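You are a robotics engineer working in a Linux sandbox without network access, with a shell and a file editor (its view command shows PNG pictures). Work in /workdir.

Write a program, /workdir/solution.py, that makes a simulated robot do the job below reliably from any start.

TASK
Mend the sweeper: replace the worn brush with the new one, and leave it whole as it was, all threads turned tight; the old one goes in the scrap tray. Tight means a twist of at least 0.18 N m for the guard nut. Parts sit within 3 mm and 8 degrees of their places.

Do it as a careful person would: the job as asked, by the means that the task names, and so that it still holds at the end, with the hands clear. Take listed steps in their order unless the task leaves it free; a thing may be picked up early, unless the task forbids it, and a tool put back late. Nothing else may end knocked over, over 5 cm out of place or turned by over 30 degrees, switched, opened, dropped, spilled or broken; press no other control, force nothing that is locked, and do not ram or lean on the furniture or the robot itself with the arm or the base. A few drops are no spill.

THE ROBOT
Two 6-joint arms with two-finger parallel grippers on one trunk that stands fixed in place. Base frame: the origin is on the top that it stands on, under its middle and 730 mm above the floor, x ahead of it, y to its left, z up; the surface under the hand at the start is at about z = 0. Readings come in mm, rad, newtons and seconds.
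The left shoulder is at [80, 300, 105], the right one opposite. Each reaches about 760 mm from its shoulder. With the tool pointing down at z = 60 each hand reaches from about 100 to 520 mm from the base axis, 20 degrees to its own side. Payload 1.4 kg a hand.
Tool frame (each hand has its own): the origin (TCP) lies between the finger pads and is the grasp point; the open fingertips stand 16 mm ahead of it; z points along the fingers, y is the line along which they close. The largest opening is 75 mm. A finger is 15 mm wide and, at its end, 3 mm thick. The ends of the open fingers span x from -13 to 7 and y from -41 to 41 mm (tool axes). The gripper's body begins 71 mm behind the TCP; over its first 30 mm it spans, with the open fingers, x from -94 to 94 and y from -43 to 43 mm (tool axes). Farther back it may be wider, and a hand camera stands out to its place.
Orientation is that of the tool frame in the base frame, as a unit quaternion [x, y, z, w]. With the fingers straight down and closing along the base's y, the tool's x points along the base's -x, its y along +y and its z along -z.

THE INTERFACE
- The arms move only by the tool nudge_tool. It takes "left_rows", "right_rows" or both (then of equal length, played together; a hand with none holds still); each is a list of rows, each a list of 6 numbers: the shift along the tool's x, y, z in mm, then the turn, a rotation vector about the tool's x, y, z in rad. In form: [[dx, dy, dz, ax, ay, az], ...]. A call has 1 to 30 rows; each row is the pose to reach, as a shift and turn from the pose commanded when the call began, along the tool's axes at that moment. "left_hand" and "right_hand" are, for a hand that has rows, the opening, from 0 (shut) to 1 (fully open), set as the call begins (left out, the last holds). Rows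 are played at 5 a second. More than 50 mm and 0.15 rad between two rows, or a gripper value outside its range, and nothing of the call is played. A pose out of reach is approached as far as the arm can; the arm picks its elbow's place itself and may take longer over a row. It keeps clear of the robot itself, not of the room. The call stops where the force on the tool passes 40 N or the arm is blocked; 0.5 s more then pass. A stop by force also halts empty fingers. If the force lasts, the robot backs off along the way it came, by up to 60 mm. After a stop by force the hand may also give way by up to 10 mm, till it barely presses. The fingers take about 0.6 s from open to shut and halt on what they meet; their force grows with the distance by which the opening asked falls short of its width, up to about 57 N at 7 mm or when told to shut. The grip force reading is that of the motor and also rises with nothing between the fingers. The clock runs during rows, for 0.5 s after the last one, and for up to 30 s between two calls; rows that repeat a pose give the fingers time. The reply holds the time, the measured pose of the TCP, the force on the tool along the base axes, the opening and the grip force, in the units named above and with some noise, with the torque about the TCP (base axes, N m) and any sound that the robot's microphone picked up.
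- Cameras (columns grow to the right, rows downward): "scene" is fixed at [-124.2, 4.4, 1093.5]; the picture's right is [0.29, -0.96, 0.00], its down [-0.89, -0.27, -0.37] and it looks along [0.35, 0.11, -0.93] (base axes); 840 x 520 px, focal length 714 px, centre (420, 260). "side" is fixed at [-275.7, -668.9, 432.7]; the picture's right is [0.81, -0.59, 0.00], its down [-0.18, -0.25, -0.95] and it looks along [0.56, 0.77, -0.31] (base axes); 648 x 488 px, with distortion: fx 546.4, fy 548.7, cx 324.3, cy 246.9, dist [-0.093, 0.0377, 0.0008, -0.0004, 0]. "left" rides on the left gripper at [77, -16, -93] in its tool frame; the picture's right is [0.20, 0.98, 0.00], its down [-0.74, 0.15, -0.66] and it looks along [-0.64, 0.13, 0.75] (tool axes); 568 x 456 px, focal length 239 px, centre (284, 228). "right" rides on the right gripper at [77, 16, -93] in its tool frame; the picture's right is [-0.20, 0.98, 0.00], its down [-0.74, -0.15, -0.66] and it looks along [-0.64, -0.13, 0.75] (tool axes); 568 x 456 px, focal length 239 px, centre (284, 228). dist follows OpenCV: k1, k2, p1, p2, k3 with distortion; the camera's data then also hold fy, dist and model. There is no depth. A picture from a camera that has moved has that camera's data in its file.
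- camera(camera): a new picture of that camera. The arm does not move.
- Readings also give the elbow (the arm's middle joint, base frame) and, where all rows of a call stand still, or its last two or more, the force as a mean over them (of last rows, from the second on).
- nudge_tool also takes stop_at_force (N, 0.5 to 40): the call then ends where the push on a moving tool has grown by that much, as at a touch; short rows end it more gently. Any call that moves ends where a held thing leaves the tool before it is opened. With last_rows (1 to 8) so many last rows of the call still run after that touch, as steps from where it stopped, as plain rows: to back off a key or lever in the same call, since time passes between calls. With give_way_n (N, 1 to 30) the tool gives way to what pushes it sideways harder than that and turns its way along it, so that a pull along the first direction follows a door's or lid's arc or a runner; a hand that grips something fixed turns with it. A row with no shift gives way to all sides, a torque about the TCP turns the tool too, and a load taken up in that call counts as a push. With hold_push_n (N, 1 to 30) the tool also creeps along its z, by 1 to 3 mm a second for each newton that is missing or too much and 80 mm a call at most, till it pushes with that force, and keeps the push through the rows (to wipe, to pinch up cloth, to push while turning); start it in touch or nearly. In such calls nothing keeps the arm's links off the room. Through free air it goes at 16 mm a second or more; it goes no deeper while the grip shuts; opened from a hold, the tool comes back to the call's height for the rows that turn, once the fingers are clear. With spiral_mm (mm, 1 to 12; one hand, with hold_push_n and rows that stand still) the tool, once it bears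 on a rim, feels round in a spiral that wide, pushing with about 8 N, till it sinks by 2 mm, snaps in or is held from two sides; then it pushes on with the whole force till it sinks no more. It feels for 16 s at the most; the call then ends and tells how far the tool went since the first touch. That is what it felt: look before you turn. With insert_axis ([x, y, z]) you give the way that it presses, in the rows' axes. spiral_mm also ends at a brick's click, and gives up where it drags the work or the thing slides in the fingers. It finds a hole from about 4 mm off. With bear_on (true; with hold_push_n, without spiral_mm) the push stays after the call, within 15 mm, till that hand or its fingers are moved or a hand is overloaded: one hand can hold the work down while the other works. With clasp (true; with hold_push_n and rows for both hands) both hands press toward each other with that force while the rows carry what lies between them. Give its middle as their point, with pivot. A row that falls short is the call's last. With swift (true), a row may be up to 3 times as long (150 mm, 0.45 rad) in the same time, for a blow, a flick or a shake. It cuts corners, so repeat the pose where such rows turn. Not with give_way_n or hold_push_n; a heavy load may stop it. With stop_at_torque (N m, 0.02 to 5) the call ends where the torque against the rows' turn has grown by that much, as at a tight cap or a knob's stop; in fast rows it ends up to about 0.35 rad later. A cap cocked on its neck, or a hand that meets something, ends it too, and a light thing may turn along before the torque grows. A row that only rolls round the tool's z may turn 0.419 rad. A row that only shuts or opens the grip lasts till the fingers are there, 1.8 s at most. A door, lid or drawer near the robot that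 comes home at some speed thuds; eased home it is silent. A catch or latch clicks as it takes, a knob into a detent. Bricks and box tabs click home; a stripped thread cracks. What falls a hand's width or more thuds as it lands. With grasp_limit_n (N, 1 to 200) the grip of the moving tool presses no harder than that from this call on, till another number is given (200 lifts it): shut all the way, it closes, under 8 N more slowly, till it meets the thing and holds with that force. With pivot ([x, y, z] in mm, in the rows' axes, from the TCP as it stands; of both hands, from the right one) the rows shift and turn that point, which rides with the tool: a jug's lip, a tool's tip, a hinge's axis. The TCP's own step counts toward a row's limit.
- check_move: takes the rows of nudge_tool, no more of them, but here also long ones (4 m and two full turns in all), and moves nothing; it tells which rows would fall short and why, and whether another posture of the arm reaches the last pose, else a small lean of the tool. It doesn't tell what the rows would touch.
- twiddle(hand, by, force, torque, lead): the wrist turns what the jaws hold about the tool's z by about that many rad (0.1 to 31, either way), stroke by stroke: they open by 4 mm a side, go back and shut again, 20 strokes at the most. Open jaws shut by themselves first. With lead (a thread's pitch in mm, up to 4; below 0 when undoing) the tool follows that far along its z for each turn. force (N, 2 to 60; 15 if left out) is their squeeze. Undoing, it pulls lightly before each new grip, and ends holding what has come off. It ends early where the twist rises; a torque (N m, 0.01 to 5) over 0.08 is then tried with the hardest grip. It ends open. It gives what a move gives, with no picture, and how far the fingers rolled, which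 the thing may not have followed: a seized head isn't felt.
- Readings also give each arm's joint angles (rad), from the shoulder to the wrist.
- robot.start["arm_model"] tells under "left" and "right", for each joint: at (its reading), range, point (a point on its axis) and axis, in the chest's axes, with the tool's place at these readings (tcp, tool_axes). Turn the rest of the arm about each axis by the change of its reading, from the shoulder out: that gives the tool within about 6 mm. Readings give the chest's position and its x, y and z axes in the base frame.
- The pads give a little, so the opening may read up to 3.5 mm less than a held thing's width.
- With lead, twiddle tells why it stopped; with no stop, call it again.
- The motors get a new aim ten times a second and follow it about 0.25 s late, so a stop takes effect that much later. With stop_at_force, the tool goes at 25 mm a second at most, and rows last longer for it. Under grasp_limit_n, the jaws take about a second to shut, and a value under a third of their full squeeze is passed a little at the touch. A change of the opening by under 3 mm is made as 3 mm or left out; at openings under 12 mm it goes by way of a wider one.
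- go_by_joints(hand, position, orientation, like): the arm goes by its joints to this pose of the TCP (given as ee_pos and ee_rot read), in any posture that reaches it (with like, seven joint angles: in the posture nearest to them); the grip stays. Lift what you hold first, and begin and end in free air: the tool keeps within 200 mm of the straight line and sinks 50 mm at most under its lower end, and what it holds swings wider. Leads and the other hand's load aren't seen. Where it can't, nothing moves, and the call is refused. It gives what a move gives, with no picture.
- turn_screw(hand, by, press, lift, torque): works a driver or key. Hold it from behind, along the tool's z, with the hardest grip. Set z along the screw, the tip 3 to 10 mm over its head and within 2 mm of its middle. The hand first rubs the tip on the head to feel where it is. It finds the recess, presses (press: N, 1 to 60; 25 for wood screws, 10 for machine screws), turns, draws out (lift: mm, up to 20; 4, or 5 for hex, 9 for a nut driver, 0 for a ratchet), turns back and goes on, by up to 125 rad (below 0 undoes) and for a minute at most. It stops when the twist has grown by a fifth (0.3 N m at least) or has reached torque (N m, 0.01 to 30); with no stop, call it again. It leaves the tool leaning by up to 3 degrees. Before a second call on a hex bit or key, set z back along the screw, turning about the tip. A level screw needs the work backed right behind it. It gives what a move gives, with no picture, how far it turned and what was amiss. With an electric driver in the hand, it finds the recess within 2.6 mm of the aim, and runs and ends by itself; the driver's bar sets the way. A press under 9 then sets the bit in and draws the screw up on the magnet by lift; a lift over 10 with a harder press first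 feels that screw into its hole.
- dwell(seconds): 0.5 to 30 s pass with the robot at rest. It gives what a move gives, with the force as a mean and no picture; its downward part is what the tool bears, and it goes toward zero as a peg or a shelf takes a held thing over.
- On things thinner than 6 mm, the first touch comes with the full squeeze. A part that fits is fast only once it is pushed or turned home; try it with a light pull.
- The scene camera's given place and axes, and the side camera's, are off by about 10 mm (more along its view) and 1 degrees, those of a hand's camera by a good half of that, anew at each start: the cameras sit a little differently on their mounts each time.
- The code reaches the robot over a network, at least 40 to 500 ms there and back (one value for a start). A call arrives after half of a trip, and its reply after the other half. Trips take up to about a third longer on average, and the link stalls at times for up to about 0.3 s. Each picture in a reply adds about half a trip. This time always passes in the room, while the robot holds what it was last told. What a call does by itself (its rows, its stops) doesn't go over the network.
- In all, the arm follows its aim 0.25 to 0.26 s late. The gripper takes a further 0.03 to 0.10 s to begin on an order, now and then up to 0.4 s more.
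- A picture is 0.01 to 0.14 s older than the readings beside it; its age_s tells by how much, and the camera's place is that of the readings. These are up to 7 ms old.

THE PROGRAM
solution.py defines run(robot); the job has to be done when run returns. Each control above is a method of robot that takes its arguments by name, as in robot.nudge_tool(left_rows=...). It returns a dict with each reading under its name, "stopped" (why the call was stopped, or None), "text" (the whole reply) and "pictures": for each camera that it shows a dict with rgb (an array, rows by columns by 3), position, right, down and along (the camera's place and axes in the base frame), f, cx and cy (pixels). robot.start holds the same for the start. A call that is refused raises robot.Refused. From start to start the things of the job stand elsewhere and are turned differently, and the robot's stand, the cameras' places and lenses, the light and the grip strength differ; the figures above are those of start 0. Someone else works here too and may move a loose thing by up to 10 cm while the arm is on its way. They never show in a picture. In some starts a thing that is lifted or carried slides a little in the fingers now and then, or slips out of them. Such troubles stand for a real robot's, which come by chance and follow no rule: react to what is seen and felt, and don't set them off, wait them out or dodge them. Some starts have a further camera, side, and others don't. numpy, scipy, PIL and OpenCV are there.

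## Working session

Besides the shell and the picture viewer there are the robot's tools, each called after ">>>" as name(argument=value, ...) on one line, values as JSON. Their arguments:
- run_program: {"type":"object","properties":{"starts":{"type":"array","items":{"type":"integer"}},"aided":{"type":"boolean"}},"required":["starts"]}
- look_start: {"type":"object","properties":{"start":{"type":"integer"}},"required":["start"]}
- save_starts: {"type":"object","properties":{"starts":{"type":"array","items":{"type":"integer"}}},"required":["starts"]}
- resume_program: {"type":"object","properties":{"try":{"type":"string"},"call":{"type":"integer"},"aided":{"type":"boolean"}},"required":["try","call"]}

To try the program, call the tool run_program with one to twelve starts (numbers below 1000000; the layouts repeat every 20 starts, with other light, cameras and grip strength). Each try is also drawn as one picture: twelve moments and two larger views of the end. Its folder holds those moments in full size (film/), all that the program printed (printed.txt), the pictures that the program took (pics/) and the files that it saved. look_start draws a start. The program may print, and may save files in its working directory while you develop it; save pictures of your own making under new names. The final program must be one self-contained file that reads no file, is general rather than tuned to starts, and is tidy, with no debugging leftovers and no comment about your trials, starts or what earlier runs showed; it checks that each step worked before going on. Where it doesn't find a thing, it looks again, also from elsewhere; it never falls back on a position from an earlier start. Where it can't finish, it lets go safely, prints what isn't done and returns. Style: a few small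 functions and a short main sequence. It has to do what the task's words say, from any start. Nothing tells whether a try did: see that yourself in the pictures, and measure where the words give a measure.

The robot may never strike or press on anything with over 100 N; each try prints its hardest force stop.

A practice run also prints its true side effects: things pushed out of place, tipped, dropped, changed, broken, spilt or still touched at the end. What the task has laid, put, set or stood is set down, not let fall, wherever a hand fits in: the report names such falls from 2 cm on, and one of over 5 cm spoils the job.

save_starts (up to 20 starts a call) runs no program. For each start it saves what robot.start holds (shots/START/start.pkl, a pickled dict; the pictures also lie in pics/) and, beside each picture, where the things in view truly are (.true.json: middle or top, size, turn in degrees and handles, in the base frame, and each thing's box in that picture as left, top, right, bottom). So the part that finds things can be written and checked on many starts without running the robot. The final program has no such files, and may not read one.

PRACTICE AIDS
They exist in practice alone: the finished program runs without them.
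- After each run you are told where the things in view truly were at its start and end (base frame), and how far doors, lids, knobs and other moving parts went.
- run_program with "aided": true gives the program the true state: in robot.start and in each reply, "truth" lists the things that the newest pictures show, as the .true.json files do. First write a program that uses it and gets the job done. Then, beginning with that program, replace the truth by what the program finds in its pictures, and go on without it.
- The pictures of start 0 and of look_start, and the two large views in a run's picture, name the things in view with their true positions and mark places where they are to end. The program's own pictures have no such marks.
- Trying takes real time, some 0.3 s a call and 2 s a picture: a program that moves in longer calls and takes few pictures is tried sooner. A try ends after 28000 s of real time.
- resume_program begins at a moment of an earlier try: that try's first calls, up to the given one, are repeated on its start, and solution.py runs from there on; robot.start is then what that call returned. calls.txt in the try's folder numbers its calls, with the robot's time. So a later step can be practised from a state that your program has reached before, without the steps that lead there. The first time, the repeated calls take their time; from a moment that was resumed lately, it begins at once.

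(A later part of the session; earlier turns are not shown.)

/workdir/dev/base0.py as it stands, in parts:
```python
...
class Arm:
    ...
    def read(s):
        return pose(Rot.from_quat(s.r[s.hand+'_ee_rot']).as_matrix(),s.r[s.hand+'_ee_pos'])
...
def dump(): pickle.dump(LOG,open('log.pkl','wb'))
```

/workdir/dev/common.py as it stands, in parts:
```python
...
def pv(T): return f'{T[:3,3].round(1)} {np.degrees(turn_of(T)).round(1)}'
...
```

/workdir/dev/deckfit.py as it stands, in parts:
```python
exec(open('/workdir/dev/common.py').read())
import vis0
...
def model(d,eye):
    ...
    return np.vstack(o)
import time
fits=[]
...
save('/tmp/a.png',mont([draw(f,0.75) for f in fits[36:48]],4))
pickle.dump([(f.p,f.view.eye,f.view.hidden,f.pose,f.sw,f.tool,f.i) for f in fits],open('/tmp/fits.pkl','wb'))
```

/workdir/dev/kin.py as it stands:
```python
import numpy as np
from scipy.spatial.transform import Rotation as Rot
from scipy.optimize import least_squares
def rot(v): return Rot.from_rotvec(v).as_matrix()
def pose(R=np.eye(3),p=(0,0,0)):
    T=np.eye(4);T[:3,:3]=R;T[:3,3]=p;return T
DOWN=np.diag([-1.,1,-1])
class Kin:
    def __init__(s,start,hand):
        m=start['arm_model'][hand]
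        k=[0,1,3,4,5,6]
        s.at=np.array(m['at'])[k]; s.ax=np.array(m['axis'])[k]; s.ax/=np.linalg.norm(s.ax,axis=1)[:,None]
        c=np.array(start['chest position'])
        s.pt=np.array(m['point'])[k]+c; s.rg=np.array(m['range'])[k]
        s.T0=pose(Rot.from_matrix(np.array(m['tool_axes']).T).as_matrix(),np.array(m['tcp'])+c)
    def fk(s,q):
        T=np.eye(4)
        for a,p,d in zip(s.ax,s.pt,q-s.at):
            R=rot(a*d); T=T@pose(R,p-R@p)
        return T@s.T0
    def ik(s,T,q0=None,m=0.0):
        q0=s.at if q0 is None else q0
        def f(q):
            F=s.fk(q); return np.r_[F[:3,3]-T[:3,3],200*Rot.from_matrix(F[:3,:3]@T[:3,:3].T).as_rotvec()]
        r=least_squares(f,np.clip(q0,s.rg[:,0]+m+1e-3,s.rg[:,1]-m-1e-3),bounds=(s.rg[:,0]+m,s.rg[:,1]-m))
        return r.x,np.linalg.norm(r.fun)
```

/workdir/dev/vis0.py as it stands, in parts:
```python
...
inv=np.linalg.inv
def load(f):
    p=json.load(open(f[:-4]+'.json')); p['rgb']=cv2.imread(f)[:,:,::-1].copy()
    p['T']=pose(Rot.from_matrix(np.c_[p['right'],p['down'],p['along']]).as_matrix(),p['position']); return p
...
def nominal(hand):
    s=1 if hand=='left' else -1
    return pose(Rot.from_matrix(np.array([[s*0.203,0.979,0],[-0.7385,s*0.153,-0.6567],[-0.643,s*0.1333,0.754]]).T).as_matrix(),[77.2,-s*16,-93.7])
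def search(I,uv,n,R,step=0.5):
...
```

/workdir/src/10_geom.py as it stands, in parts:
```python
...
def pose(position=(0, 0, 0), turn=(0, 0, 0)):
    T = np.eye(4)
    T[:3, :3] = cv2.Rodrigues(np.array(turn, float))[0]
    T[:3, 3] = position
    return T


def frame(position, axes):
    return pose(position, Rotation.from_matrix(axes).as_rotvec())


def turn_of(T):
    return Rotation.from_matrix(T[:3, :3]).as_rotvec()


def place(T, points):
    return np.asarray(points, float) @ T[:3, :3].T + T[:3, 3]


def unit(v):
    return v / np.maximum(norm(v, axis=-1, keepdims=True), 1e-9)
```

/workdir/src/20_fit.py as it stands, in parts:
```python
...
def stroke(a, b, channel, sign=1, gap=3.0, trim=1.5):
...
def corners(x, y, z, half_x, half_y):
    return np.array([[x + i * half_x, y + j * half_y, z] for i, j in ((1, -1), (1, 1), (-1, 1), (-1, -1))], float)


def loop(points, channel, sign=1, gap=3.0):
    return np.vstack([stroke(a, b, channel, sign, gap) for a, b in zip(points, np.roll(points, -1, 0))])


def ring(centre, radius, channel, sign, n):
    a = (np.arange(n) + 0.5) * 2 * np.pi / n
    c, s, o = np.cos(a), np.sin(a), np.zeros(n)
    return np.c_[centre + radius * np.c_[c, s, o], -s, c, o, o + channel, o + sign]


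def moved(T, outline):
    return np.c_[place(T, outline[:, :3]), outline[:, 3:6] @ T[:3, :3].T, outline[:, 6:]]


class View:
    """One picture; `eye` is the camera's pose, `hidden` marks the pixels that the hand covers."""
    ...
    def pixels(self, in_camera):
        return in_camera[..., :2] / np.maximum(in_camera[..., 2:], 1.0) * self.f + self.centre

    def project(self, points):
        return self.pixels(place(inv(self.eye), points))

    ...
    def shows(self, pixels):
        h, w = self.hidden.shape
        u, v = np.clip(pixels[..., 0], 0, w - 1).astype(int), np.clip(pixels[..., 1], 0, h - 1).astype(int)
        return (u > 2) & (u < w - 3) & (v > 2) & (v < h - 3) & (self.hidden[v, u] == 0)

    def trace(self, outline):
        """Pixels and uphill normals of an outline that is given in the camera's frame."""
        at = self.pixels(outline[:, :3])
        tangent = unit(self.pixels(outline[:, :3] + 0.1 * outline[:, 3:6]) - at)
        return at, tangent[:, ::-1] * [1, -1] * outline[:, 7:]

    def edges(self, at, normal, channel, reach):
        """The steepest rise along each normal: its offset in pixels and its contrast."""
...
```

View /tmp/a.png

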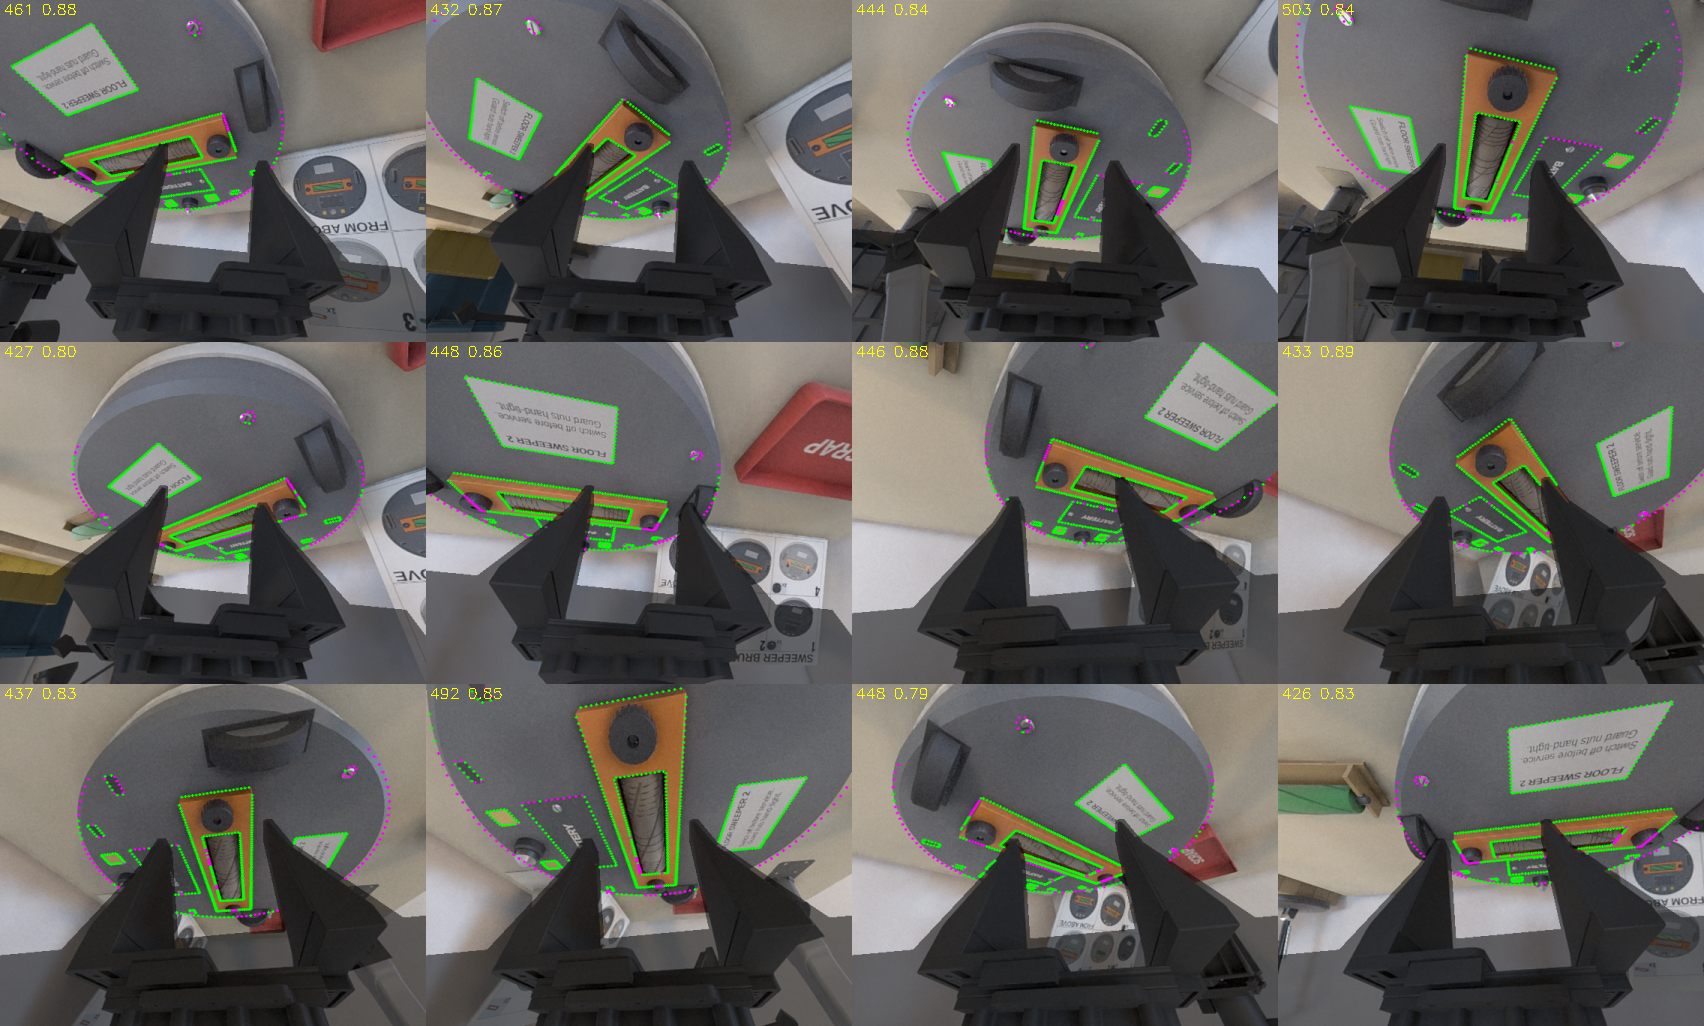

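```bash
cd /workdir; cat > dev/ba.py <<'E'
def bundle(model,D,items,free,iters=5,reaches=(4,3,2,2,2,2,2)):
    """items: list of [view, pose]"""
    D={k:v+1.234e-3 for k,v in D.items()}
    for it in range(iters):
        n=len(free); H=np.eye(n)*0.05; g=np.zeros(n); allm=[]
        for item in items:
            v,T=item[:2]
            f=Fit(v,lambda e:model(D,e),T,[15,15,15,.08,.08,.08],(3,2)); T=item[1]=f.pose
            C=inv(v.eye)@T; eye=inv(C)[:3,3]; o=model(D,eye)
            at,nr=v.trace(moved(C,o)); ok=v.shows(at)&(place(C,o[:,:3])[:,2]>20)
            off,con=v.edges(at[ok],nr[ok],o[ok,6],reaches[it]); tg=at[ok]+off[:,None]*nr[ok]
            m=lambda C,o:((v.pixels(place(C,o[ok,:3]))-tg)*nr[ok]).sum(1)
            m0=m(C,o); w=np.clip((con-.02)/.08,0,1)/(1+(m0/(reaches[it]/3))**2)**2
            Jp=np.array([(m(C@pose(e[:3]*1e-4,e[3:]*1e-6),o)-m0)/1e-4 for e in np.eye(6)])
            Jd=[]
            for k in free:
                o2=model({**D,k:D[k]+1e-5},eye); Jd.append((m(C,o2)-m0)/1e-5 if len(o2)==len(o) else m0*0)
            Jd=np.array(Jd); A=np.linalg.solve(Jp*w@Jp.T,Jp*w)
            Jr=Jd-(A@Jd.T).T@Jp; mr=m0-(A@m0)@Jp
            H+=Jr*w@Jr.T; g+=Jr*w@mr; allm.append(m0[con>.04])
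        d=-np.linalg.solve(H,g)
        for k,x in zip(free,d): D[k]+=x
        allm=np.concatenate(allm); print('med',np.median(abs(allm)).round(3),'in',(abs(allm)<1).mean().round(3))
    print({k:round(float(D[k]),2) for k in free}); return D
E
cat > /tmp/e.py <<'E'
exec(open('/workdir/dev/common.py').read()); exec(open('/workdir/dev/ba.py').read())
s=open('dev/deckfit.py').read(); exec(s[s.index('D=dict'):s.index('import time')])
items=[]
for p,eye,hid,T,sw,tool,i in pickle.load(open('/tmp/fits.pkl','rb')):
    v=View(p); v.eye=eye; v.hidden=hid; items.append([v,T,sw,tool,i,p])
D.update(R=162,sy=110)
D=bundle(model,D,items,list(D),7)
out=[]
for v,T,sw,tool,i,p in items:
    true=pose([sw[0],sw[1],0])@inv(T)@tool
    q=np.array(p['read'][p['hand']+'_joint angles'])
    out.append((i,p['hand'],q,tool,true))
    if i in (0,8): print(i,p['hand'],tool[:3,3].round(),(true[:3,3]-tool[:3,3]).round(1),np.degrees(turn_of(true@inv(tool))).round(1))
pickle.dump(out,open('/tmp/err.pkl','wb'))
E
time python3 /tmp/e.py
```

```text
med 0.267 in 0.893
med 0.18 in 0.931
med 0.166 in 0.944
med 0.161 in 0.943
med 0.159 in 0.942
med 0.158 in 0.943
med 0.158 in 0.943
{'lx': -100.0, 'lhx': 25.19, 'lhy': 45.32, 'gx': 131.16, 'gy': 42.05, 'ghx': 9.66, 'ghy': 9.45, 'c1x': 76.24, 'c1y': 128.19, 'c2x': 122.25, 'c2y': 85.15, 'chx': 4.01, 'chy': 8.04, 'bx': 76.12, 'bhx': 28.44, 'bhy': 55.58, 'R': 162.1, 'wx': 17.77, 'wy': 71.21, 'sx': -100.17, 'sy': 110.35, 'sr': 3.91, 'zl': 72.12, 'zg': 72.05, 'zc': 71.86, 'zb': 72.05, 'zr': 71.66, 'zs': 73.08}
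0 left [266. 186. 150.] [-0.   2.3 -1. ] [ 1.2 -0.4 -1.1]
0 left [296. 188. 134.] [ 0.8  2.4 -1.2] [ 1.4 -0.5 -1.1]
0 left [298. 188. 125.] [ 2.3  3.2 -0.6] [ 1.2 -0.6 -0.9]
0 left [298. 132. 124.] [ 2.7  3.3 -1.3] [ 1.4 -0.8 -0.9]
0 left [220. 149. 130.] [ 1.5  3.2 -1.8] [ 1.3 -0.8 -0.8]
0 left [218. 150. 128.] [ 0.4  3.  -1.1] [ 1.3 -0.5 -0.8]
0 right [271. -10. 151.] [-3.5 -2.9 -3.1] [ 0.4  1.4 -1.2]
0 right [298.  -9. 138.] [-4.4 -2.7 -3.1] [ 0.1  1.3 -1. ]
0 right [302. -10. 127.] [-2.  -4.6 -3.3] [ 0.1  1.2 -1.5]
0 right [301.  47. 127.] [-1.7 -4.9 -4.1] [-0.2  1.3 -1.3]
0 right [222.  30. 126.] [-3.4 -4.2 -4.8] [ 0.   1.5 -1. ]
0 right [220.  29. 131.] [-3.3 -2.5 -4. ] [ 0.3  1.3 -1.2]
8 left [316.  89. 150.] [-1.3  1.8 -1.3] [ 0.4 -0.5 -0.4]
8 left [347.  87. 136.] [-1.2  0.6 -1.3] [ 0.5 -0.6 -0.6]
8 left [349.  88. 126.] [ 0.7  2.2 -1.3] [ 0.4 -0.6 -0.3]
8 left [349.  33. 126.] [ 0.9  2.2 -2.1] [ 0.6 -0.7 -0.3]
8 left [269.  48. 130.] [-0.7  1.8 -2.6] [ 0.6 -0.6 -0.3]
8 left [269.  50. 130.] [-1.7  1.  -2.2] [ 0.6 -0.5 -0.4]
8 right [ 318. -109.  149.] [-5.5  1.5  1.5] [ 1.7 -1.1 -1.4]
8 right [ 348. -107.  135.] [-5.7  1.   1.6] [ 1.3 -1.  -1.3]
8 right [ 351. -109.  125.] [-3.4 -0.8  1.2] [ 1.2 -1.1 -1.6]
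8 right [349. -52. 125.] [-3.4 -0.7  1.4] [ 1.2 -0.9 -1.5]
8 right [272. -69. 128.] [-6.2  1.7  1.7] [ 1.8 -0.7 -1.4]
8 right [270. -71. 128.] [-6.3  4.5  1.7] [ 2.1 -0.9 -1.4]
real	0m28.900s
user	0m28.558s
sys	0m0.447s
```

```bash
cd /workdir; cat > /tmp/f.py <<'E'
import sys,pickle; sys.path.insert(0,'dev')
from kin import *
np.set_printoptions(suppress=True,linewidth=200)
inv=np.linalg.inv
out=pickle.load(open('/tmp/err.pkl','rb'))
keys=sorted({(o[0],o[1]) for o in out})
K={k:Kin(pickle.load(open(f'shots/{k[0]}/start.pkl','rb')),k[1]) for k in keys}
for o in out[:12:3]:
    F=K[o[:2]].fk(o[2][[0,1,3,4,5,6]]); print((F[:3,3]-o[3][:3,3]).round(1),np.degrees(Rot.from_matrix(F[:3,:3]@o[3][:3,:3].T).as_rotvec()).round(2))
n=len(keys)
def res(x,show=False):
    G=pose(rot(x[3:6]),x[:3]); dq=x[6:6+6*n].reshape(n,6); bl=x[6+6*n:].reshape(len(out),6); r=[]
    for j,(i,h,q,tool,true) in enumerate(out):
        k=K[i,h]; q=q[[0,1,3,4,5,6]]
        P=k.fk(q+dq[keys.index((i,h))]+bl[j])@inv(k.fk(q))@tool@G
        r.append(np.r_[(P[:3,3]-true[:3,3])/0.4,Rot.from_matrix(P[:3,:3]@true[:3,:3].T).as_rotvec()/0.0015])
    return np.r_[np.ravel(r),dq.ravel()/0.02,bl.ravel()/0.003]
from scipy.sparse import lil_matrix
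N=6+6*n+6*len(out); S=lil_matrix((6*len(out)*2+6*n,N))
for j,o in enumerate(out):
    S[6*j:6*j+6,:6]=1; a=6+6*keys.index(o[:2]); S[6*j:6*j+6,a:a+6]=1; a=6+6*n+6*j; S[6*j:6*j+6,a:a+6]=1
for j in range(N-6): S[6*len(out)+j,6+j]=1
r=least_squares(res,np.zeros(N),jac_sparsity=S,x_scale=np.r_[1,1,1,np.full(N-3,.01)])
x=r.x; print('gauge',x[:3].round(2),np.degrees(x[3:6]).round(2))
for k,d in zip(keys,x[6:6+6*n].reshape(n,6)): print(k,np.degrees(d).round(2))
bl=np.degrees(x[6+6*n:].reshape(len(out),6)); print(bl[:12].round(2)); print(bl.std(0).round(2))
E
time python3 /tmp/f.py
```

```text
[1.6 0.3 0.4] [-0.05 -0.07  0.06]
[1.1 0.4 0.2] [-0.07  0.06  0.08]
[0.2 0.5 0.2] [ 0.06 -0.03 -0.01]
[-0.4  0.4  0.1] [-0.02  0.04  0.06]
gauge [ 0.24  1.01 -2.91] [0.04 0.18 1.18]
(0, 'left') [ 0.29  0.09  0.82 -0.77  1.2   0.26]
(0, 'right') [-0.48 -0.55  2.16 -1.12 -1.02 -0.21]
(2, 'left') [-1.5   1.42  0.09  0.92 -1.66 -3.92]
(2, 'right') [-1.85  1.23  0.72  0.99 -1.23 -1.12]
(4, 'left') [ 0.08  1.08 -0.34  0.32  1.34 -0.81]
(4, 'right') [-0.78  1.6  -0.61  1.64  1.04  1.25]
(8, 'left') [ 0.28 -0.41  1.56 -1.36  0.72  0.93]
(8, 'right') [ 0.44 -2.21  2.99 -2.69 -0.15  0.78]
(11, 'left') [-0.78  1.01  0.53  0.96 -0.32 -0.26]
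(11, 'right') [ 0.38 -0.03  1.13 -1.21  0.6  -4.81]
(18, 'left') [-0.16  0.72  0.62  0.29  0.2  -2.72]
(18, 'right') [-0.02 -0.35  1.63 -1.28 -0.11 -2.36]
[[ 0.16 -0.1   0.04  0.01 -0.11 -0.05]
 [ 0.12 -0.01  0.01 -0.02 -0.03  0.01]
 [-0.17  0.01 -0.06 -0.03 -0.08  0.04]
 [-0.11  0.08 -0.05 -0.    0.09  0.02]
 [ 0.03  0.01  0.06 -0.06  0.08 -0.  ]
 [-0.02  0.01  0.02  0.08  0.08 -0.01]
 [-0.02 -0.11  0.    0.01 -0.06  0.  ]
 [ 0.18 -0.03 -0.06  0.05  0.04 -0.01]
 [-0.17  0.01 -0.02  0.    0.01 -0.  ]
 [-0.09  0.05  0.1  -0.    0.07 -0.03]
 [ 0.03  0.06  0.04 -0.06 -0.03 -0.01]
 [ 0.06  0.   -0.02 -0.02 -0.04  0.05]]
[0.14 0.07 0.12 0.1  0.08 0.09]
real	0m3.484s
user	0m3.510s
sys	0m0.097s
```

```bash
cd /workdir; cat > src/30_shapes.py <<'E'
# ---------------------------------------------------------------- shapes
# The sweeper's frame lies on the table under its middle, y along the brush and the label at -x.
# Guard and nut have theirs in the middle of the underside, a brush in its centre.

DECK, DECK_RADIUS, STUD = 72.0, 162.0, 97.0
GUARD_HALF, GUARD_THICK, WINDOW_HALF = (29.0, 110.0), 9.0, (17.8, 71.2)
NUT_RADIUS, NUT_THICK = 13.0, 12.0
TIP = 16.0
FINGER = np.array([[-53.2, 2.3, -36.9], [-7.95, -0.45, 13.3], [3.55, 0.35, 16.0], [4.6, 2.65, 15.5],
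                   [4.75, 7.5, -11.9], [4.65, 24.8, -52.9]])
FINGER_ROOT = np.array([[5, 30, -62], [5, 32, -80], [-60, 32, -80], [-60, 0, -80], [5, 0, -80]])
DECK_MARKS = np.vstack(
    [loop(corners(-100, 0, DECK, 25.2, 45.3), GREY), loop(corners(76.1, 0, DECK, 28.4, 55.6), GREY, -1, 5)]
    + [loop(corners(131.1, s * 42, DECK, 9.6, 9.5), WARM) for s in (1, -1)]
    + [loop(corners(x, s * y, DECK, 4, 8), GREY, -1) for x, y in ((76.2, 128.2), (122.2, 85.1)) for s in (1, -1)]
    + [ring([-100.2, s * 110.3, DECK + 1], 3.9, GREY, 1, 8) for s in (1, -1)])
DECK_RIM = ring([0, 0, DECK - 0.3], DECK_RADIUS + 0.1, GREY, -1, 160)


def deck(eye):
    far_side = ((eye[:2] - DECK_RIM[:, :2]) * DECK_RIM[:, :2]).sum(1) < -10 * DECK_RADIUS
    return np.vstack([DECK_MARKS, DECK_RIM[far_side]])


def guard(eye):
    top = corners(0, 0, GUARD_THICK, *GUARD_HALF)
    rows = [loop(corners(0, 0, GUARD_THICK, *WINDOW_HALF), WARM, -1)]
    for a, b in zip(top, np.roll(top, -1, 0)):
        drop = GUARD_THICK * Z * ((eye - a) @ np.cross(b - a, Z) > 0)
        rows.append(stroke(a - drop, b - drop, WARM))
    return np.vstack(rows)


def whole_sweeper(eye):
    return np.vstack([deck(eye), moved(pose(DECK * Z), guard(eye - DECK * Z))])


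def finger_points(points, width, side):
    return (points + [0, width / 2, 0]) * [1, side, 1]


def fingers(width):
    rows = []
    for side in (-1, 1):
        p = finger_points(FINGER, width, side)
        rows += [stroke(a, b, GREY, side, gap=2.0, trim=1.0) for a, b in zip(p, p[1:])]
    return np.vstack(rows)


def hand_mask(view, tool, width):
    mask = np.zeros_like(view.hidden)
    parts = [np.array([[x, y, z] for x in (-60, 25) for y in (-70, 70) for z in (-71, -100)])]
    for side in (-1, 1):
        p = finger_points(np.vstack([FINGER, FINGER_ROOT]), width, side)
        parts += [p[:5], p[[0, 1, *range(4, len(p))]]]
    for part in parts:
        at = np.clip(view.project(place(tool, part)), -3000, 3000)
        cv2.fillConvexPoly(mask, cv2.convexHull(at.round().astype(np.int32)), 1)
    return cv2.dilate(mask, np.ones((7, 7), np.uint8))


E
cat > /tmp/g.py <<'E'
exec(open('/workdir/dev/common.py').read())
import vis0
V,xs=pickle.load(open('dev/finger.pkl','rb'))
fits=[]
for i in range(20):
    s=pickle.load(open(f'shots/{i}/start.pkl','rb'))
    for h in ('left','right'):
        v=View(s['pictures'][h]); tool=v.eye@inv(vis0.nominal(h)); o=fingers(s[h+'_width'])
        # fit in the camera's frame, so that the slack is that of the mount
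        oc=moved(inv(vis0.nominal(h)),o)
        f=search(v,lambda e:oc,v.eye,[5,5,8,.006,.006,.008],30)
        M=inv(f.pose)@v.eye
        ref=xs.get((i,h))
        print(i,h,f.count,f.share.round(2),pv(M),'' if ref is None else (ref[:3].round(1),np.degrees(ref[3:]).round(1)))
        fits.append(f)
E
python3 /tmp/g.py
```

```text
Traceback (most recent call last):
  File "/tmp/g.py", line 2, in <module>
    import vis0
ModuleNotFoundError: No module named 'vis0'
```

```bash
cd /workdir; sed -i "1s/.*/import sys,glob,pickle,json; sys.path.insert(0,'\/workdir\/dev')/" dev/common.py; python3 /tmp/g.py | cut -c1-150
```

```text
0 left 137 0.91 [-0.7  1.7  5.1] [ 0.1 -0.   0.4] (array([-1. ,  2.5,  4.3]), array([0.1, 0.2, 0.4]))
0 right 139 0.93 [ 3.9 -2.9 -0.8] [-0.  -0.2 -0.4] (array([ 4. , -2.1, -1.6]), array([-0.1, -0.2, -0.4]))
1 left 135 0.9 [ 1.3 -0.  -6. ] [ 0.2 -0.3 -0.1] 
1 right 140 0.93 [ 0.2  0.9 -7.2] [0.3 0.1 0.4] (array([ 0.3,  1.6, -8.1]), array([0.2, 0.1, 0.4]))
2 left 123 0.82 [ 4.9 -2.2 -8.7] [ 0.3  0.1 -0.3] (array([ 4.6, -1.5, -9.8]), array([ 0.3,  0.3, -0.3]))
2 right 146 0.97 [ 3.3  2.8 -6.9] [0.1 0.3 0.4] (array([ 3.2,  3.4, -7.9]), array([0. , 0.3, 0.4]))
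3 left 137 0.91 [ 0.1  0.4 -2.5] [ 0.5 -0.2 -0.1] 
3 right 142 0.95 [-0.6  2.   5.2] [ 0.3  0.1 -0.2] (array([-0.8,  2.8,  4.3]), array([ 0.4,  0.2, -0.2]))
4 left 141 0.94 [-1.7 -3.6 10.9] [0.2 0.1 0.2] (array([-1.8, -3. , 10.1]), array([0.2, 0.2, 0.2]))
4 right 144 0.96 [-1.2  4.8 12.3] [-0.1 -0.   0.4] (array([-1.2,  5.3, 11.4]), array([-0.2, -0. ,  0.5]))
5 left 130 0.87 [-1.8  0.5 -0.8] [-0.  -0.1 -0.7] 
5 right 124 0.83 [-0.2  7.6  5.6] [-0. -0.  0.] (array([0.1, 8. , 4.9]), array([-0.2, -0.2,  0. ]))
6 left 141 0.94 [-0.9 -0.  -4.5] [-0.5  0.1 -0. ] 
6 right 109 0.73 [0.8 2.4 8.8] [0.1 0.1 0.2] 
7 left 142 0.95 [-2.   2.6  3.8] [-0.1 -0.4 -0. ] 
7 right 141 0.94 [-2.8 -6.9  4.1] [ 0.2  0.1 -0.5] (array([-3. , -6.1,  3.2]), array([ 0.2,  0.2, -0.6]))
8 left 85 0.57 [3.8 0.4 0.8] [-0.  -0.   0.2] (array([3. , 0.9, 0.1]), array([-0.1,  0.3,  0. ]))
8 right 146 0.97 [ -3.6   2.8 -12.4] [0.2 0.  0.2] (array([ -3.3,   3.3, -13.2]), array([ 0.1, -0.1,  0.2]))
9 left 111 0.74 [ 1.7  5.7 -9.3] [-0.3 -0.1 -0.7] 
9 right 143 0.95 [-3.8 -5.6  7.8] [ 0.2  0.  -0.6] (array([-4. , -4.8,  6.9]), array([ 0.2,  0.1, -0.6]))
10 left 138 0.92 [ -2.2   2.5 -12.7] [-0.3  0.1  0.1] 
10 right 147 0.98 [-1.5 -4.2 -9.2] [-0.7 -0.6 -0.6] (array([-1.1, -3.7, -9.9]), array([-0.8, -0.8, -0.6]))
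11 left 120 0.8 [-0.8 -2.  -6.7] [ 0.3  0.1 -0.1] (array([-1.2, -1.3, -7.6]), array([ 0.3,  0.3, -0.1]))
11 right 148 0.99 [0.3 1.6 2.6] [ 0.1 -0.3  0. ] (array([0.9, 2.1, 1.7]), array([ 0.1, -0.5,  0.1]))
12 left 113 0.75 [-2.9  1.5 -2.4] [-0.3  0.  -0.1] 
12 right 148 0.99 [ 3.2  1.5 -1.4] [ 0.1 -0.2 -0.1] (array([ 3.5,  2.3, -2.2]), array([ 0.1, -0.4, -0.1]))
13 left 129 0.86 [ 0.5 -1.   9. ] [ 0.6 -0.1 -0.2] 
13 right 138 0.92 [ 2.5  2.  -4.1] [-0.3 -0.3 -0.6] (array([ 2.7,  2.7, -5. ]), array([-0.3, -0.4, -0.6]))
14 left 138 0.92 [-1.9  0.1  6.4] [-0.2  0.2  0.2] 
14 right 144 0.96 [ 3.6 -3.  -2.2] [-0.4  0.1  0.4] (array([ 3.5, -2.6, -3. ]), array([-0.5,  0.2,  0.4]))
15 left 121 0.81 [ 0.6  7.  -5.4] [0.4 0.  0.7] 
15 right 144 0.96 [8.4 1.5 8.1] [ 0.1 -0.3  0. ] (array([9.2, 2.4, 7.3]), array([ 0.2, -0.6,  0.1]))
16 left 144 0.96 [ -6.6  -5.  -13.1] [ 0.4  0.  -0.2] 
16 right 143 0.95 [ 0.  -3.2  9.1] [-0.  -0.2  0.4] (array([ 0.3, -2.4,  8.3]), array([ 0. , -0.3,  0.5]))
17 left 130 0.87 [-0.   3.4  6.5] [0.6 0.1 0.1] 
17 right 148 0.99 [ 5.3 -5.6 -1. ] [-0.1  0.  -0.7] (array([ 5. , -4.9, -1.9]), array([-0.2,  0.1, -0.8]))
18 left 120 0.8 [ 1.5 -6.4 -6.5] [0.  0.1 0.4] (array([ 2.1, -5.8, -7.3]), array([-0. , -0.2,  0.5]))
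18 right 142 0.95 [ 2.8  7.6 14.4] [-0.3  0.1  0.6] (array([ 2.5,  8.1, 13.6]), array([-0.4,  0.2,  0.6]))
19 left 134 0.89 [-1.4  3.8  4.3] [-0.5 -0.1 -0.1] 
19 right 146 0.97 [ 2.8 -8.8  1.7] [ 0.  -0.3 -0.3] (array([ 2.9, -8.1,  0.8]), array([ 0. , -0.3, -0.3]))
```

```bash
cd /workdir; cat > src/40_arm.py <<'E'
# ---------------------------------------------------------------- an arm

DOWN = np.diag([-1.0, 1.0, -1.0, 1.0])
ERROR_SPREAD = np.r_[np.radians([1.2, 1.4, 1.4, 1.4, 1.2, 2.5]), 12, 12, 1.5, np.radians(1.5)]
ERROR_DRIFT = np.r_[np.radians([0.25, 0.15, 0.2, 0.2, 0.2, 0.2]), 0.4, 0.4, 0.3, np.radians(0.05)]
MOUNT_SLACK = [5, 5, 8, 0.006, 0.006, 0.008]


class Unfinished(Exception):
    """A step that can't be done."""


def hand_pose(point, yaw, lean=0.0, roll=0.0):
    """Fingers down at that point; lean tips them towards the yaw's direction, roll to its left."""
    return pose(point, yaw * Z) @ pose(turn=-lean * Y) @ pose(turn=roll * X) @ DOWN


def step_between(A, B):
    D = inv(A) @ B
    return np.r_[D[:3, 3], turn_of(D)]


class Arm:
    """Poses are true ones.  `error` holds the joints' offsets and the arm's misplacement (x, y, z, yaw),
    learnt from the hand camera's pictures of the sweeper; `aim` is the pose last commanded."""

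    def __init__(self, robot, name):
        self.robot, self.name, self.side = robot, name, 1 if name == "left" else -1
        model, chest = robot.start["arm_model"][name], np.array(robot.start["chest position"])
        self.real = [i for i, axis in enumerate(model["axis"]) if norm(axis) > 0.5]
        self.rest, self.limits, self.axes, self.pivots = (
            np.array(model[key], float)[self.real] for key in ("at", "range", "axis", "point"))
        self.axes, self.pivots = unit(self.axes), self.pivots + chest
        self.rest_pose = frame(model["tcp"] + chest, np.array(model["tool_axes"]).T)
        self.error, self.doubt = np.zeros(10), np.diag(ERROR_SPREAD ** 2)
        self.take(robot.start)
        self.aim = self.reading
        self.given_mount = inv(self.reading) @ View(robot.start["pictures"][name]).eye
        self.mount = self.given_mount

    def take(self, reply):
        get = lambda key: np.array(reply[f"{self.name}_{key}"], float)
        self.reading = pose(get("ee_pos"), Rotation.from_quat(get("ee_rot")).as_rotvec())
        self.joints, self.width = get("joint angles")[self.real], float(get("width"))
        self.force, self.torque, self.reply = get("ft_force"), get("ft_torque"), reply
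        return reply

    def chain(self, joints):
        T, axes, pivots = np.eye(4), [], []
        for axis, pivot, angle in zip(self.axes, self.pivots, joints - self.rest):
            axes.append(T[:3, :3] @ axis)
            pivots.append(place(T, pivot))
            link = pose(turn=axis * angle)
            link[:3, 3] = pivot - link[:3, :3] @ pivot
            T = T @ link
        T = T @ self.rest_pose
        return T, np.hstack([np.cross(axes, T[:3, 3] - pivots), axes]).T

    def stand(self, error):
        return pose(error[6:9], error[9] * Z)

    def true_pose(self, error=None):
        error = self.error if error is None else error
        return self.stand(error) @ self.chain(self.joints + error[:6])[0] @ inv(self.chain(self.joints)[0]) @ self.reading

    def solve(self, goal):
        """Joint readings for a true pose, and how far (rad) they are from any limit."""
        goal = inv(self.stand(self.error)) @ goal
        joints, way = self.rest.copy(), goal[:3, 3] - self.pivots[0]
        joints[0] += np.arctan2(way[1], way[0]) * self.axes[0, 2]
        across = inv(self.chain(joints)[0])[:3, :3] @ goal[:3, :3]
        joints[5] += np.arctan2(across[1, 0] - across[0, 1], across[0, 0] + across[1, 1]) * np.sign(self.axes[5] @ self.rest_pose[:3, 2])
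        for _ in range(25):
            T, slope = self.chain(joints)
            miss = np.r_[goal[:3, 3] - T[:3, 3], cv2.Rodrigues(goal[:3, :3] @ T[:3, :3].T)[0].ravel()]
            if norm(miss[:3]) + 200 * norm(miss[3:]) < 0.02:
                joints = joints - self.error[:6]
                joints[5] = (joints[5] + np.pi) % (2 * np.pi) - np.pi
                room = np.minimum(joints - self.limits[:, 0], self.limits[:, 1] - joints)
                return joints, min(room.min(), 0.5 * room[2] - 0.1)
            step = np.linalg.solve(slope, miss)
            joints = joints + step * min(1, 0.4 / abs(step).max())
        return joints, -1.0

    def room(self, *goals):
        return min(self.solve(goal)[1] for goal in goals)

    def play(self, aims, opening=None, **options):
        extra = {} if opening is None else {f"{self.name}_hand": float(np.clip(opening / 75, 0, 1))}
        rows = [step_between(self.aim, aim).tolist() for aim in aims]
        self.take(self.robot.nudge_tool(**{f"{self.name}_rows": rows}, **extra, **options))
        self.aim = self.reading if self.reply["stopped"] else aims[-1]
        return self.reply["stopped"]

    def go(self, goal, opening=None, pace=25.0, settle=False, **options):
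        joints, room = self.solve(goal)
        if room < 0:
            raise Unfinished(f"the {self.name} arm can't reach {goal[:3, 3].round()}")
        end = self.chain(joints)[0]
        start = self.joints + np.linalg.solve(self.chain(self.joints)[1], np.r_[
            self.aim[:3, 3] - self.reading[:3, 3], turn_of(self.aim @ inv(self.reading))])
        n = int(np.ceil(max(norm(end[:3, 3] - self.aim[:3, 3]) / pace, abs(joints - start).max() * 250 / pace, 1)))
        aims = [self.chain(start + (joints - start) * (i + 1) / n)[0] for i in range(n)]
        if settle:
            aims += [self.chain(joints + np.array(settle[0]) * k)[0] for k in settle[1]]
        for i in range(0, len(aims), 22):
            if self.play(aims[i:i + 22], opening, **options):
                return self.reply["stopped"]

    def grip(self, opening, **options):
        self.play([self.aim] * 4, opening, **options)

    def picture(self):
        view = View(self.robot.camera(camera=self.name)["pictures"][self.name])
        self.reading = view.eye @ inv(self.given_mount)
        return self.situate(view)

    def situate(self, view):
        view.tool = self.true_pose()
        view.eye = view.tool @ self.mount
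        view.hidden = hand_mask(view, view.tool, self.width)
        return view

    def calibrate_camera(self, shots):
        """Finds the camera's true place on the hand from the outline of the fingers."""
        fits = []
        for picture, width in shots:
            view, outline = View(picture), moved(inv(self.given_mount), fingers(width))
            fits.append(search(view, lambda eye: outline, view.eye, MOUNT_SLACK, 30))
        fits = [fit for fit in fits if fit.share > 0.6]
        if fits:
            x = np.linalg.solve(sum(f.firmness for f in fits), sum(f.firmness @ f.x for f in fits)) * MOUNT_SLACK
            self.mount = self.given_mount @ inv(pose(x[:3], x[3:]))
        return len(fits)

    def learn(self, fit):
        """Updates the arm's error from a fit of a thing that is known to stand at the fit's guess."""
        def seen_at(error):
            return step_between(fit.guess, fit.view.tool @ inv(self.true_pose(error)) @ fit.guess) / fit.slack

        here = seen_at(self.error)
        slope = np.array([(seen_at(self.error + 1e-3 * e * ERROR_SPREAD) - here) / (1e-3 * e @ ERROR_SPREAD) for e in np.eye(10)]).T
        doubt = self.doubt + np.diag(ERROR_DRIFT ** 2)
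        gain = doubt @ slope.T @ inv(slope @ doubt @ slope.T + 4 * inv(fit.firmness))
        self.error = self.error + gain @ (fit.x - here)
        self.doubt = doubt - gain @ slope @ doubt
        self.situate(fit.view)


E
cat > dev/hook.py <<'E'

# ---- development only
import pickle as _pk, traceback as _tb
_LOG=[]; _F=open('dbg.txt','w')
def dbg(*a):
    print(*a,file=_F); _F.flush()
def pv(T): return f'{T[:3,3].round(1)} {np.degrees(turn_of(T)).round(1)}'
np.set_printoptions(suppress=True,linewidth=200)
class _Spy:
    def __init__(s,r): s._r=r; s.start=r.start; s.Refused=r.Refused; s.n=0
    def __getattr__(s,k):
        f=getattr(s._r,k)
        def g(**a):
            r=f(**a); s.n+=1
            txt=[l for l in r['text'].split('\n') if not l.startswith(('left_','right_','chest','clock','taken','left joints','right joints'))]
            h='left' if ('left_rows' in a or a.get('hand')=='left') else 'right'
            aa={x:(f'{len(y)}x{np.round(y[-1],2).tolist()}' if x.endswith('_rows') and x!='last_rows' else (round(y,2) if isinstance(y,float) else y)) for x,y in a.items()}
            dbg(f'  [{s.n}]',k,aa,*([f"t={r['clock']} p={r[h+'_ee_pos']} F={r[h+'_ft_force']} M={r[h+'_ft_torque']} w={r[h+'_width']} g={r[h+'_gripper_force']}"] if 'clock' in r else []),*txt)
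            s.last=r
            return r
        return g
def keep(view,name,**k):
    _LOG.append(dict(name=name,rgb=view.rgb,f=view.f,centre=view.centre,eye=view.eye.copy(),tool=getattr(view,'tool',None),hidden=np.packbits(view.hidden),**k))
_run=run
def run(robot):
    try: _run(_Spy(robot))
    except Exception:
        dbg(_tb.format_exc()); raise
    finally: _pk.dump(_LOG,open('views.pkl','wb'))
E
cat >> dev/common.py <<'E'
def views(run):
    out=[]
    for d in pickle.load(open(run+'/views.pkl','rb')):
        e=d['eye']; v=View(dict(rgb=d['rgb'],f=d['f'],cx=d['centre'][0],cy=d['centre'][1],position=e[:3,3],right=e[:3,0],down=e[:3,1],along=e[:3,2]))
        v.tool=d['tool']; v.hidden=np.unpackbits(d['hidden'])[:v.hidden.size].reshape(v.hidden.shape); v.name=d['name']; v.d=d; out.append(v)
    return out
E
cat > dev/exp_common.py <<'E'
rad=np.radians
def setup(robot):
    sw=[t for t in robot.start['truth'] if t['name']=='upturned sweeper'][0]['centre']
    S=pose([sw[0],sw[1],0])
    arms=[Arm(robot,'left'),Arm(robot,'right')]
    for a in arms: a.calibrate_camera([(robot.start['pictures'][a.name],a.width)])
    return S,arms
def look(a,S,shape=None,name='',big=False):
    shape=shape or whole_sweeper
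    v=a.picture(); pred=v.tool.copy()
    f=search(v,shape,S,[15,15,15,.08,.08,.08]) if big else Fit(v,shape,S,[6,6,6,.03,.03,.03],(9,6,4,2.5,2))
    m=S@inv(f.pose)@pred
    a.learn(f); keep(v,name,S=S)
    dbg('look',name,f.count,round(f.share,2),'surprise',(m[:3,3]-pred[:3,3]).round(1),np.degrees(turn_of(m@inv(pred))).round(1),'left',(m[:3,3]-v.tool[:3,3]).round(2),'at',place(inv(S),v.tool[:3,3]).round(1),'z',np.degrees(v.tool[:2,2]).round(1))
    return v
E
cat > dev/exp1.py <<'E'
def run(robot):
    S,(L,R)=setup(robot)
    L.go(hand_pose([290,296,150],0,rad(10)))
    L.go(S@hand_pose([-30,97,150],rad(-30),rad(15))); look(L,S,big=True)
    G=S@hand_pose([0,97,125],rad(-30))
    L.go(G); look(L,S)
    rng=np.random.default_rng(0)
    D=np.radians([.5,.5,.6,.8,1,1])
    for nm,st in [('none',False),('hold',(D,[0,0,0])),('d1',(D,[1,-.8,.6,-.45,.3,-.2,.1,0])),('d2',(D,[1,1,-.75,-.75,.55,.55,-.35,-.35,.2,.2,-.1,-.1,0])),('d3',(D*1.8,[1,-.85,.7,-.6,.5,-.4,.3,-.2,.1,0]))]:
        for k in range(4):
            d=[[15,0,5],[0,15,5],[-15,0,15],[0,-15,10]][k]
            L.go(pose(d)@G); L.go(G,settle=st)
            e=L.reading[:3,3]-L.aim[:3,3]; v=look(L,S,name=nm)
            dbg('RES',nm,'read-aim',e.round(1),(L.reading[:3,3]-L.aim[:3,3]).round(1),'true-goal',(v.tool[:3,3]-G[:3,3]).round(1),np.degrees(turn_of(v.tool@inv(G))).round(1))
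    # touch down on the deck
    for k in range(2):
        G=S@hand_pose([-60,80,100],rad(-30))
        L.go(pose([0,0,20])@G,opening=30); L.go(G); look(L,S); L.go(G); look(L,S)
        dbg(L.go(pose([0,0,-20])@G,pace=2.5,stop_at_force=4)); look(L,S,name='touch')
        L.play([L.aim]*2); look(L,S,name='touch2')
    L.go(pose([0,0,30])@G,opening=45)
    G=S@hand_pose([0,97,112],rad(-30))
    L.go(pose([0,0,10])@G); L.go(G); look(L,S); L.go(G); look(L,S)
    G=S@hand_pose([0,97,99],rad(-30))
    L.go(G); look(L,S); L.go(G); look(L,S,name='pre')
    for k in range(4):
        L.take(robot.twiddle(hand='left',by=-6.3,force=30,lead=-1.0)); L.aim=L.reading
        look(L,S,name='tw')
E
cat > dev/mk.sh <<'E'
#!/bin/bash
# dev build of an experiment
cd /workdir; cat src/[0-8]*.py dev/exp_common.py $1 dev/hook.py > solution.py
E
chmod +x dev/mk.sh; dev/mk.sh dev/exp1.py
```

```text
(no output)
```

>>> run_program(starts=[0], aided=true)

```text
start 0: the program ran to its end; ended at 258 s after 101 calls; force stops 0; side effects: none; picture: runs/004_start0/film.png
truly, at the start (base frame, mm): brush middle [294.0, -236.0, 25.0], turned -102.0 degrees; brush guard middle [300.0, 90.0, 77.0], turned -90.0 degrees; guard nut middle [300.0, 187.0, 87.0], turned -90.0 degrees; guard nut middle [300.0, -7.0, 87.0], turned -90.0 degrees; worn brush middle [300.0, 90.0, 67.0], turned -90.0 degrees; scrap tray top [210.0, 410.0, 4.0], turned -90.0 degrees; left drive wheel middle [268.0, 232.0, 67.0], turned to -0.0 degrees (shut 0.0, open 360.0); brush holder middle [293.0, -236.0, 13.0], turned -12.0 degrees; service leaflet middle [502.0, 459.0, 133.0], turned -86.0 degrees; upturned sweeper middle [300.0, 90.0, 49.0], turned -90.0 degrees; scrap tray middle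 [210.0, 410.0, 15.0], turned -90.0 degrees; right drive wheel middle [268.0, -52.0, 67.0], turned to -0.0 degrees (shut 0.0, open 360.0); desk lamp middle [520.0, -699.0, 258.0], turned -30.0 degrees
truly, at the end (base frame, mm): brush middle [294.0, -236.0, 25.0], turned -102.0 degrees; brush guard middle [300.0, 90.0, 77.0], turned -90.0 degrees; guard nut middle [300.0, 187.0, 91.0], turned -96.0 degrees; guard nut middle [300.0, -7.0, 87.0], turned -90.0 degrees; worn brush middle [300.0, 90.0, 66.0], turned -90.0 degrees; scrap tray top [210.0, 410.0, 4.0], turned -90.0 degrees; left drive wheel middle [268.0, 232.0, 67.0], turned to 0.0 degrees (shut 0.0, open 360.0); upturned sweeper middle [300.0, 90.0, 49.0], turned -90.0 degrees; brush holder middle [293.0, -236.0, 13.0], turned -12.0 degrees; right drive wheel middle [268.0, -52.0, 67.0], turned to 0.0 degrees (shut 0.0, open 360.0); scrap tray middle [210.0, 410.0, 15.0], turned -90.0 degrees; service leaflet middle [502.0, 459.0, 133.0], turned -86.0 degrees; desk lamp middle [520.0, -699.0, 258.0], turned -30.0 degrees
truly, parts that move: left drive wheel turns from 0 (shut) to 360 (open) degrees: -0 at the start, -0 to -0 on the way, 0 at the end; right drive wheel turns from 0 (shut) to 360 (open) degrees: -0 at the start, -0 to -0 on the way, 0 at the end
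```

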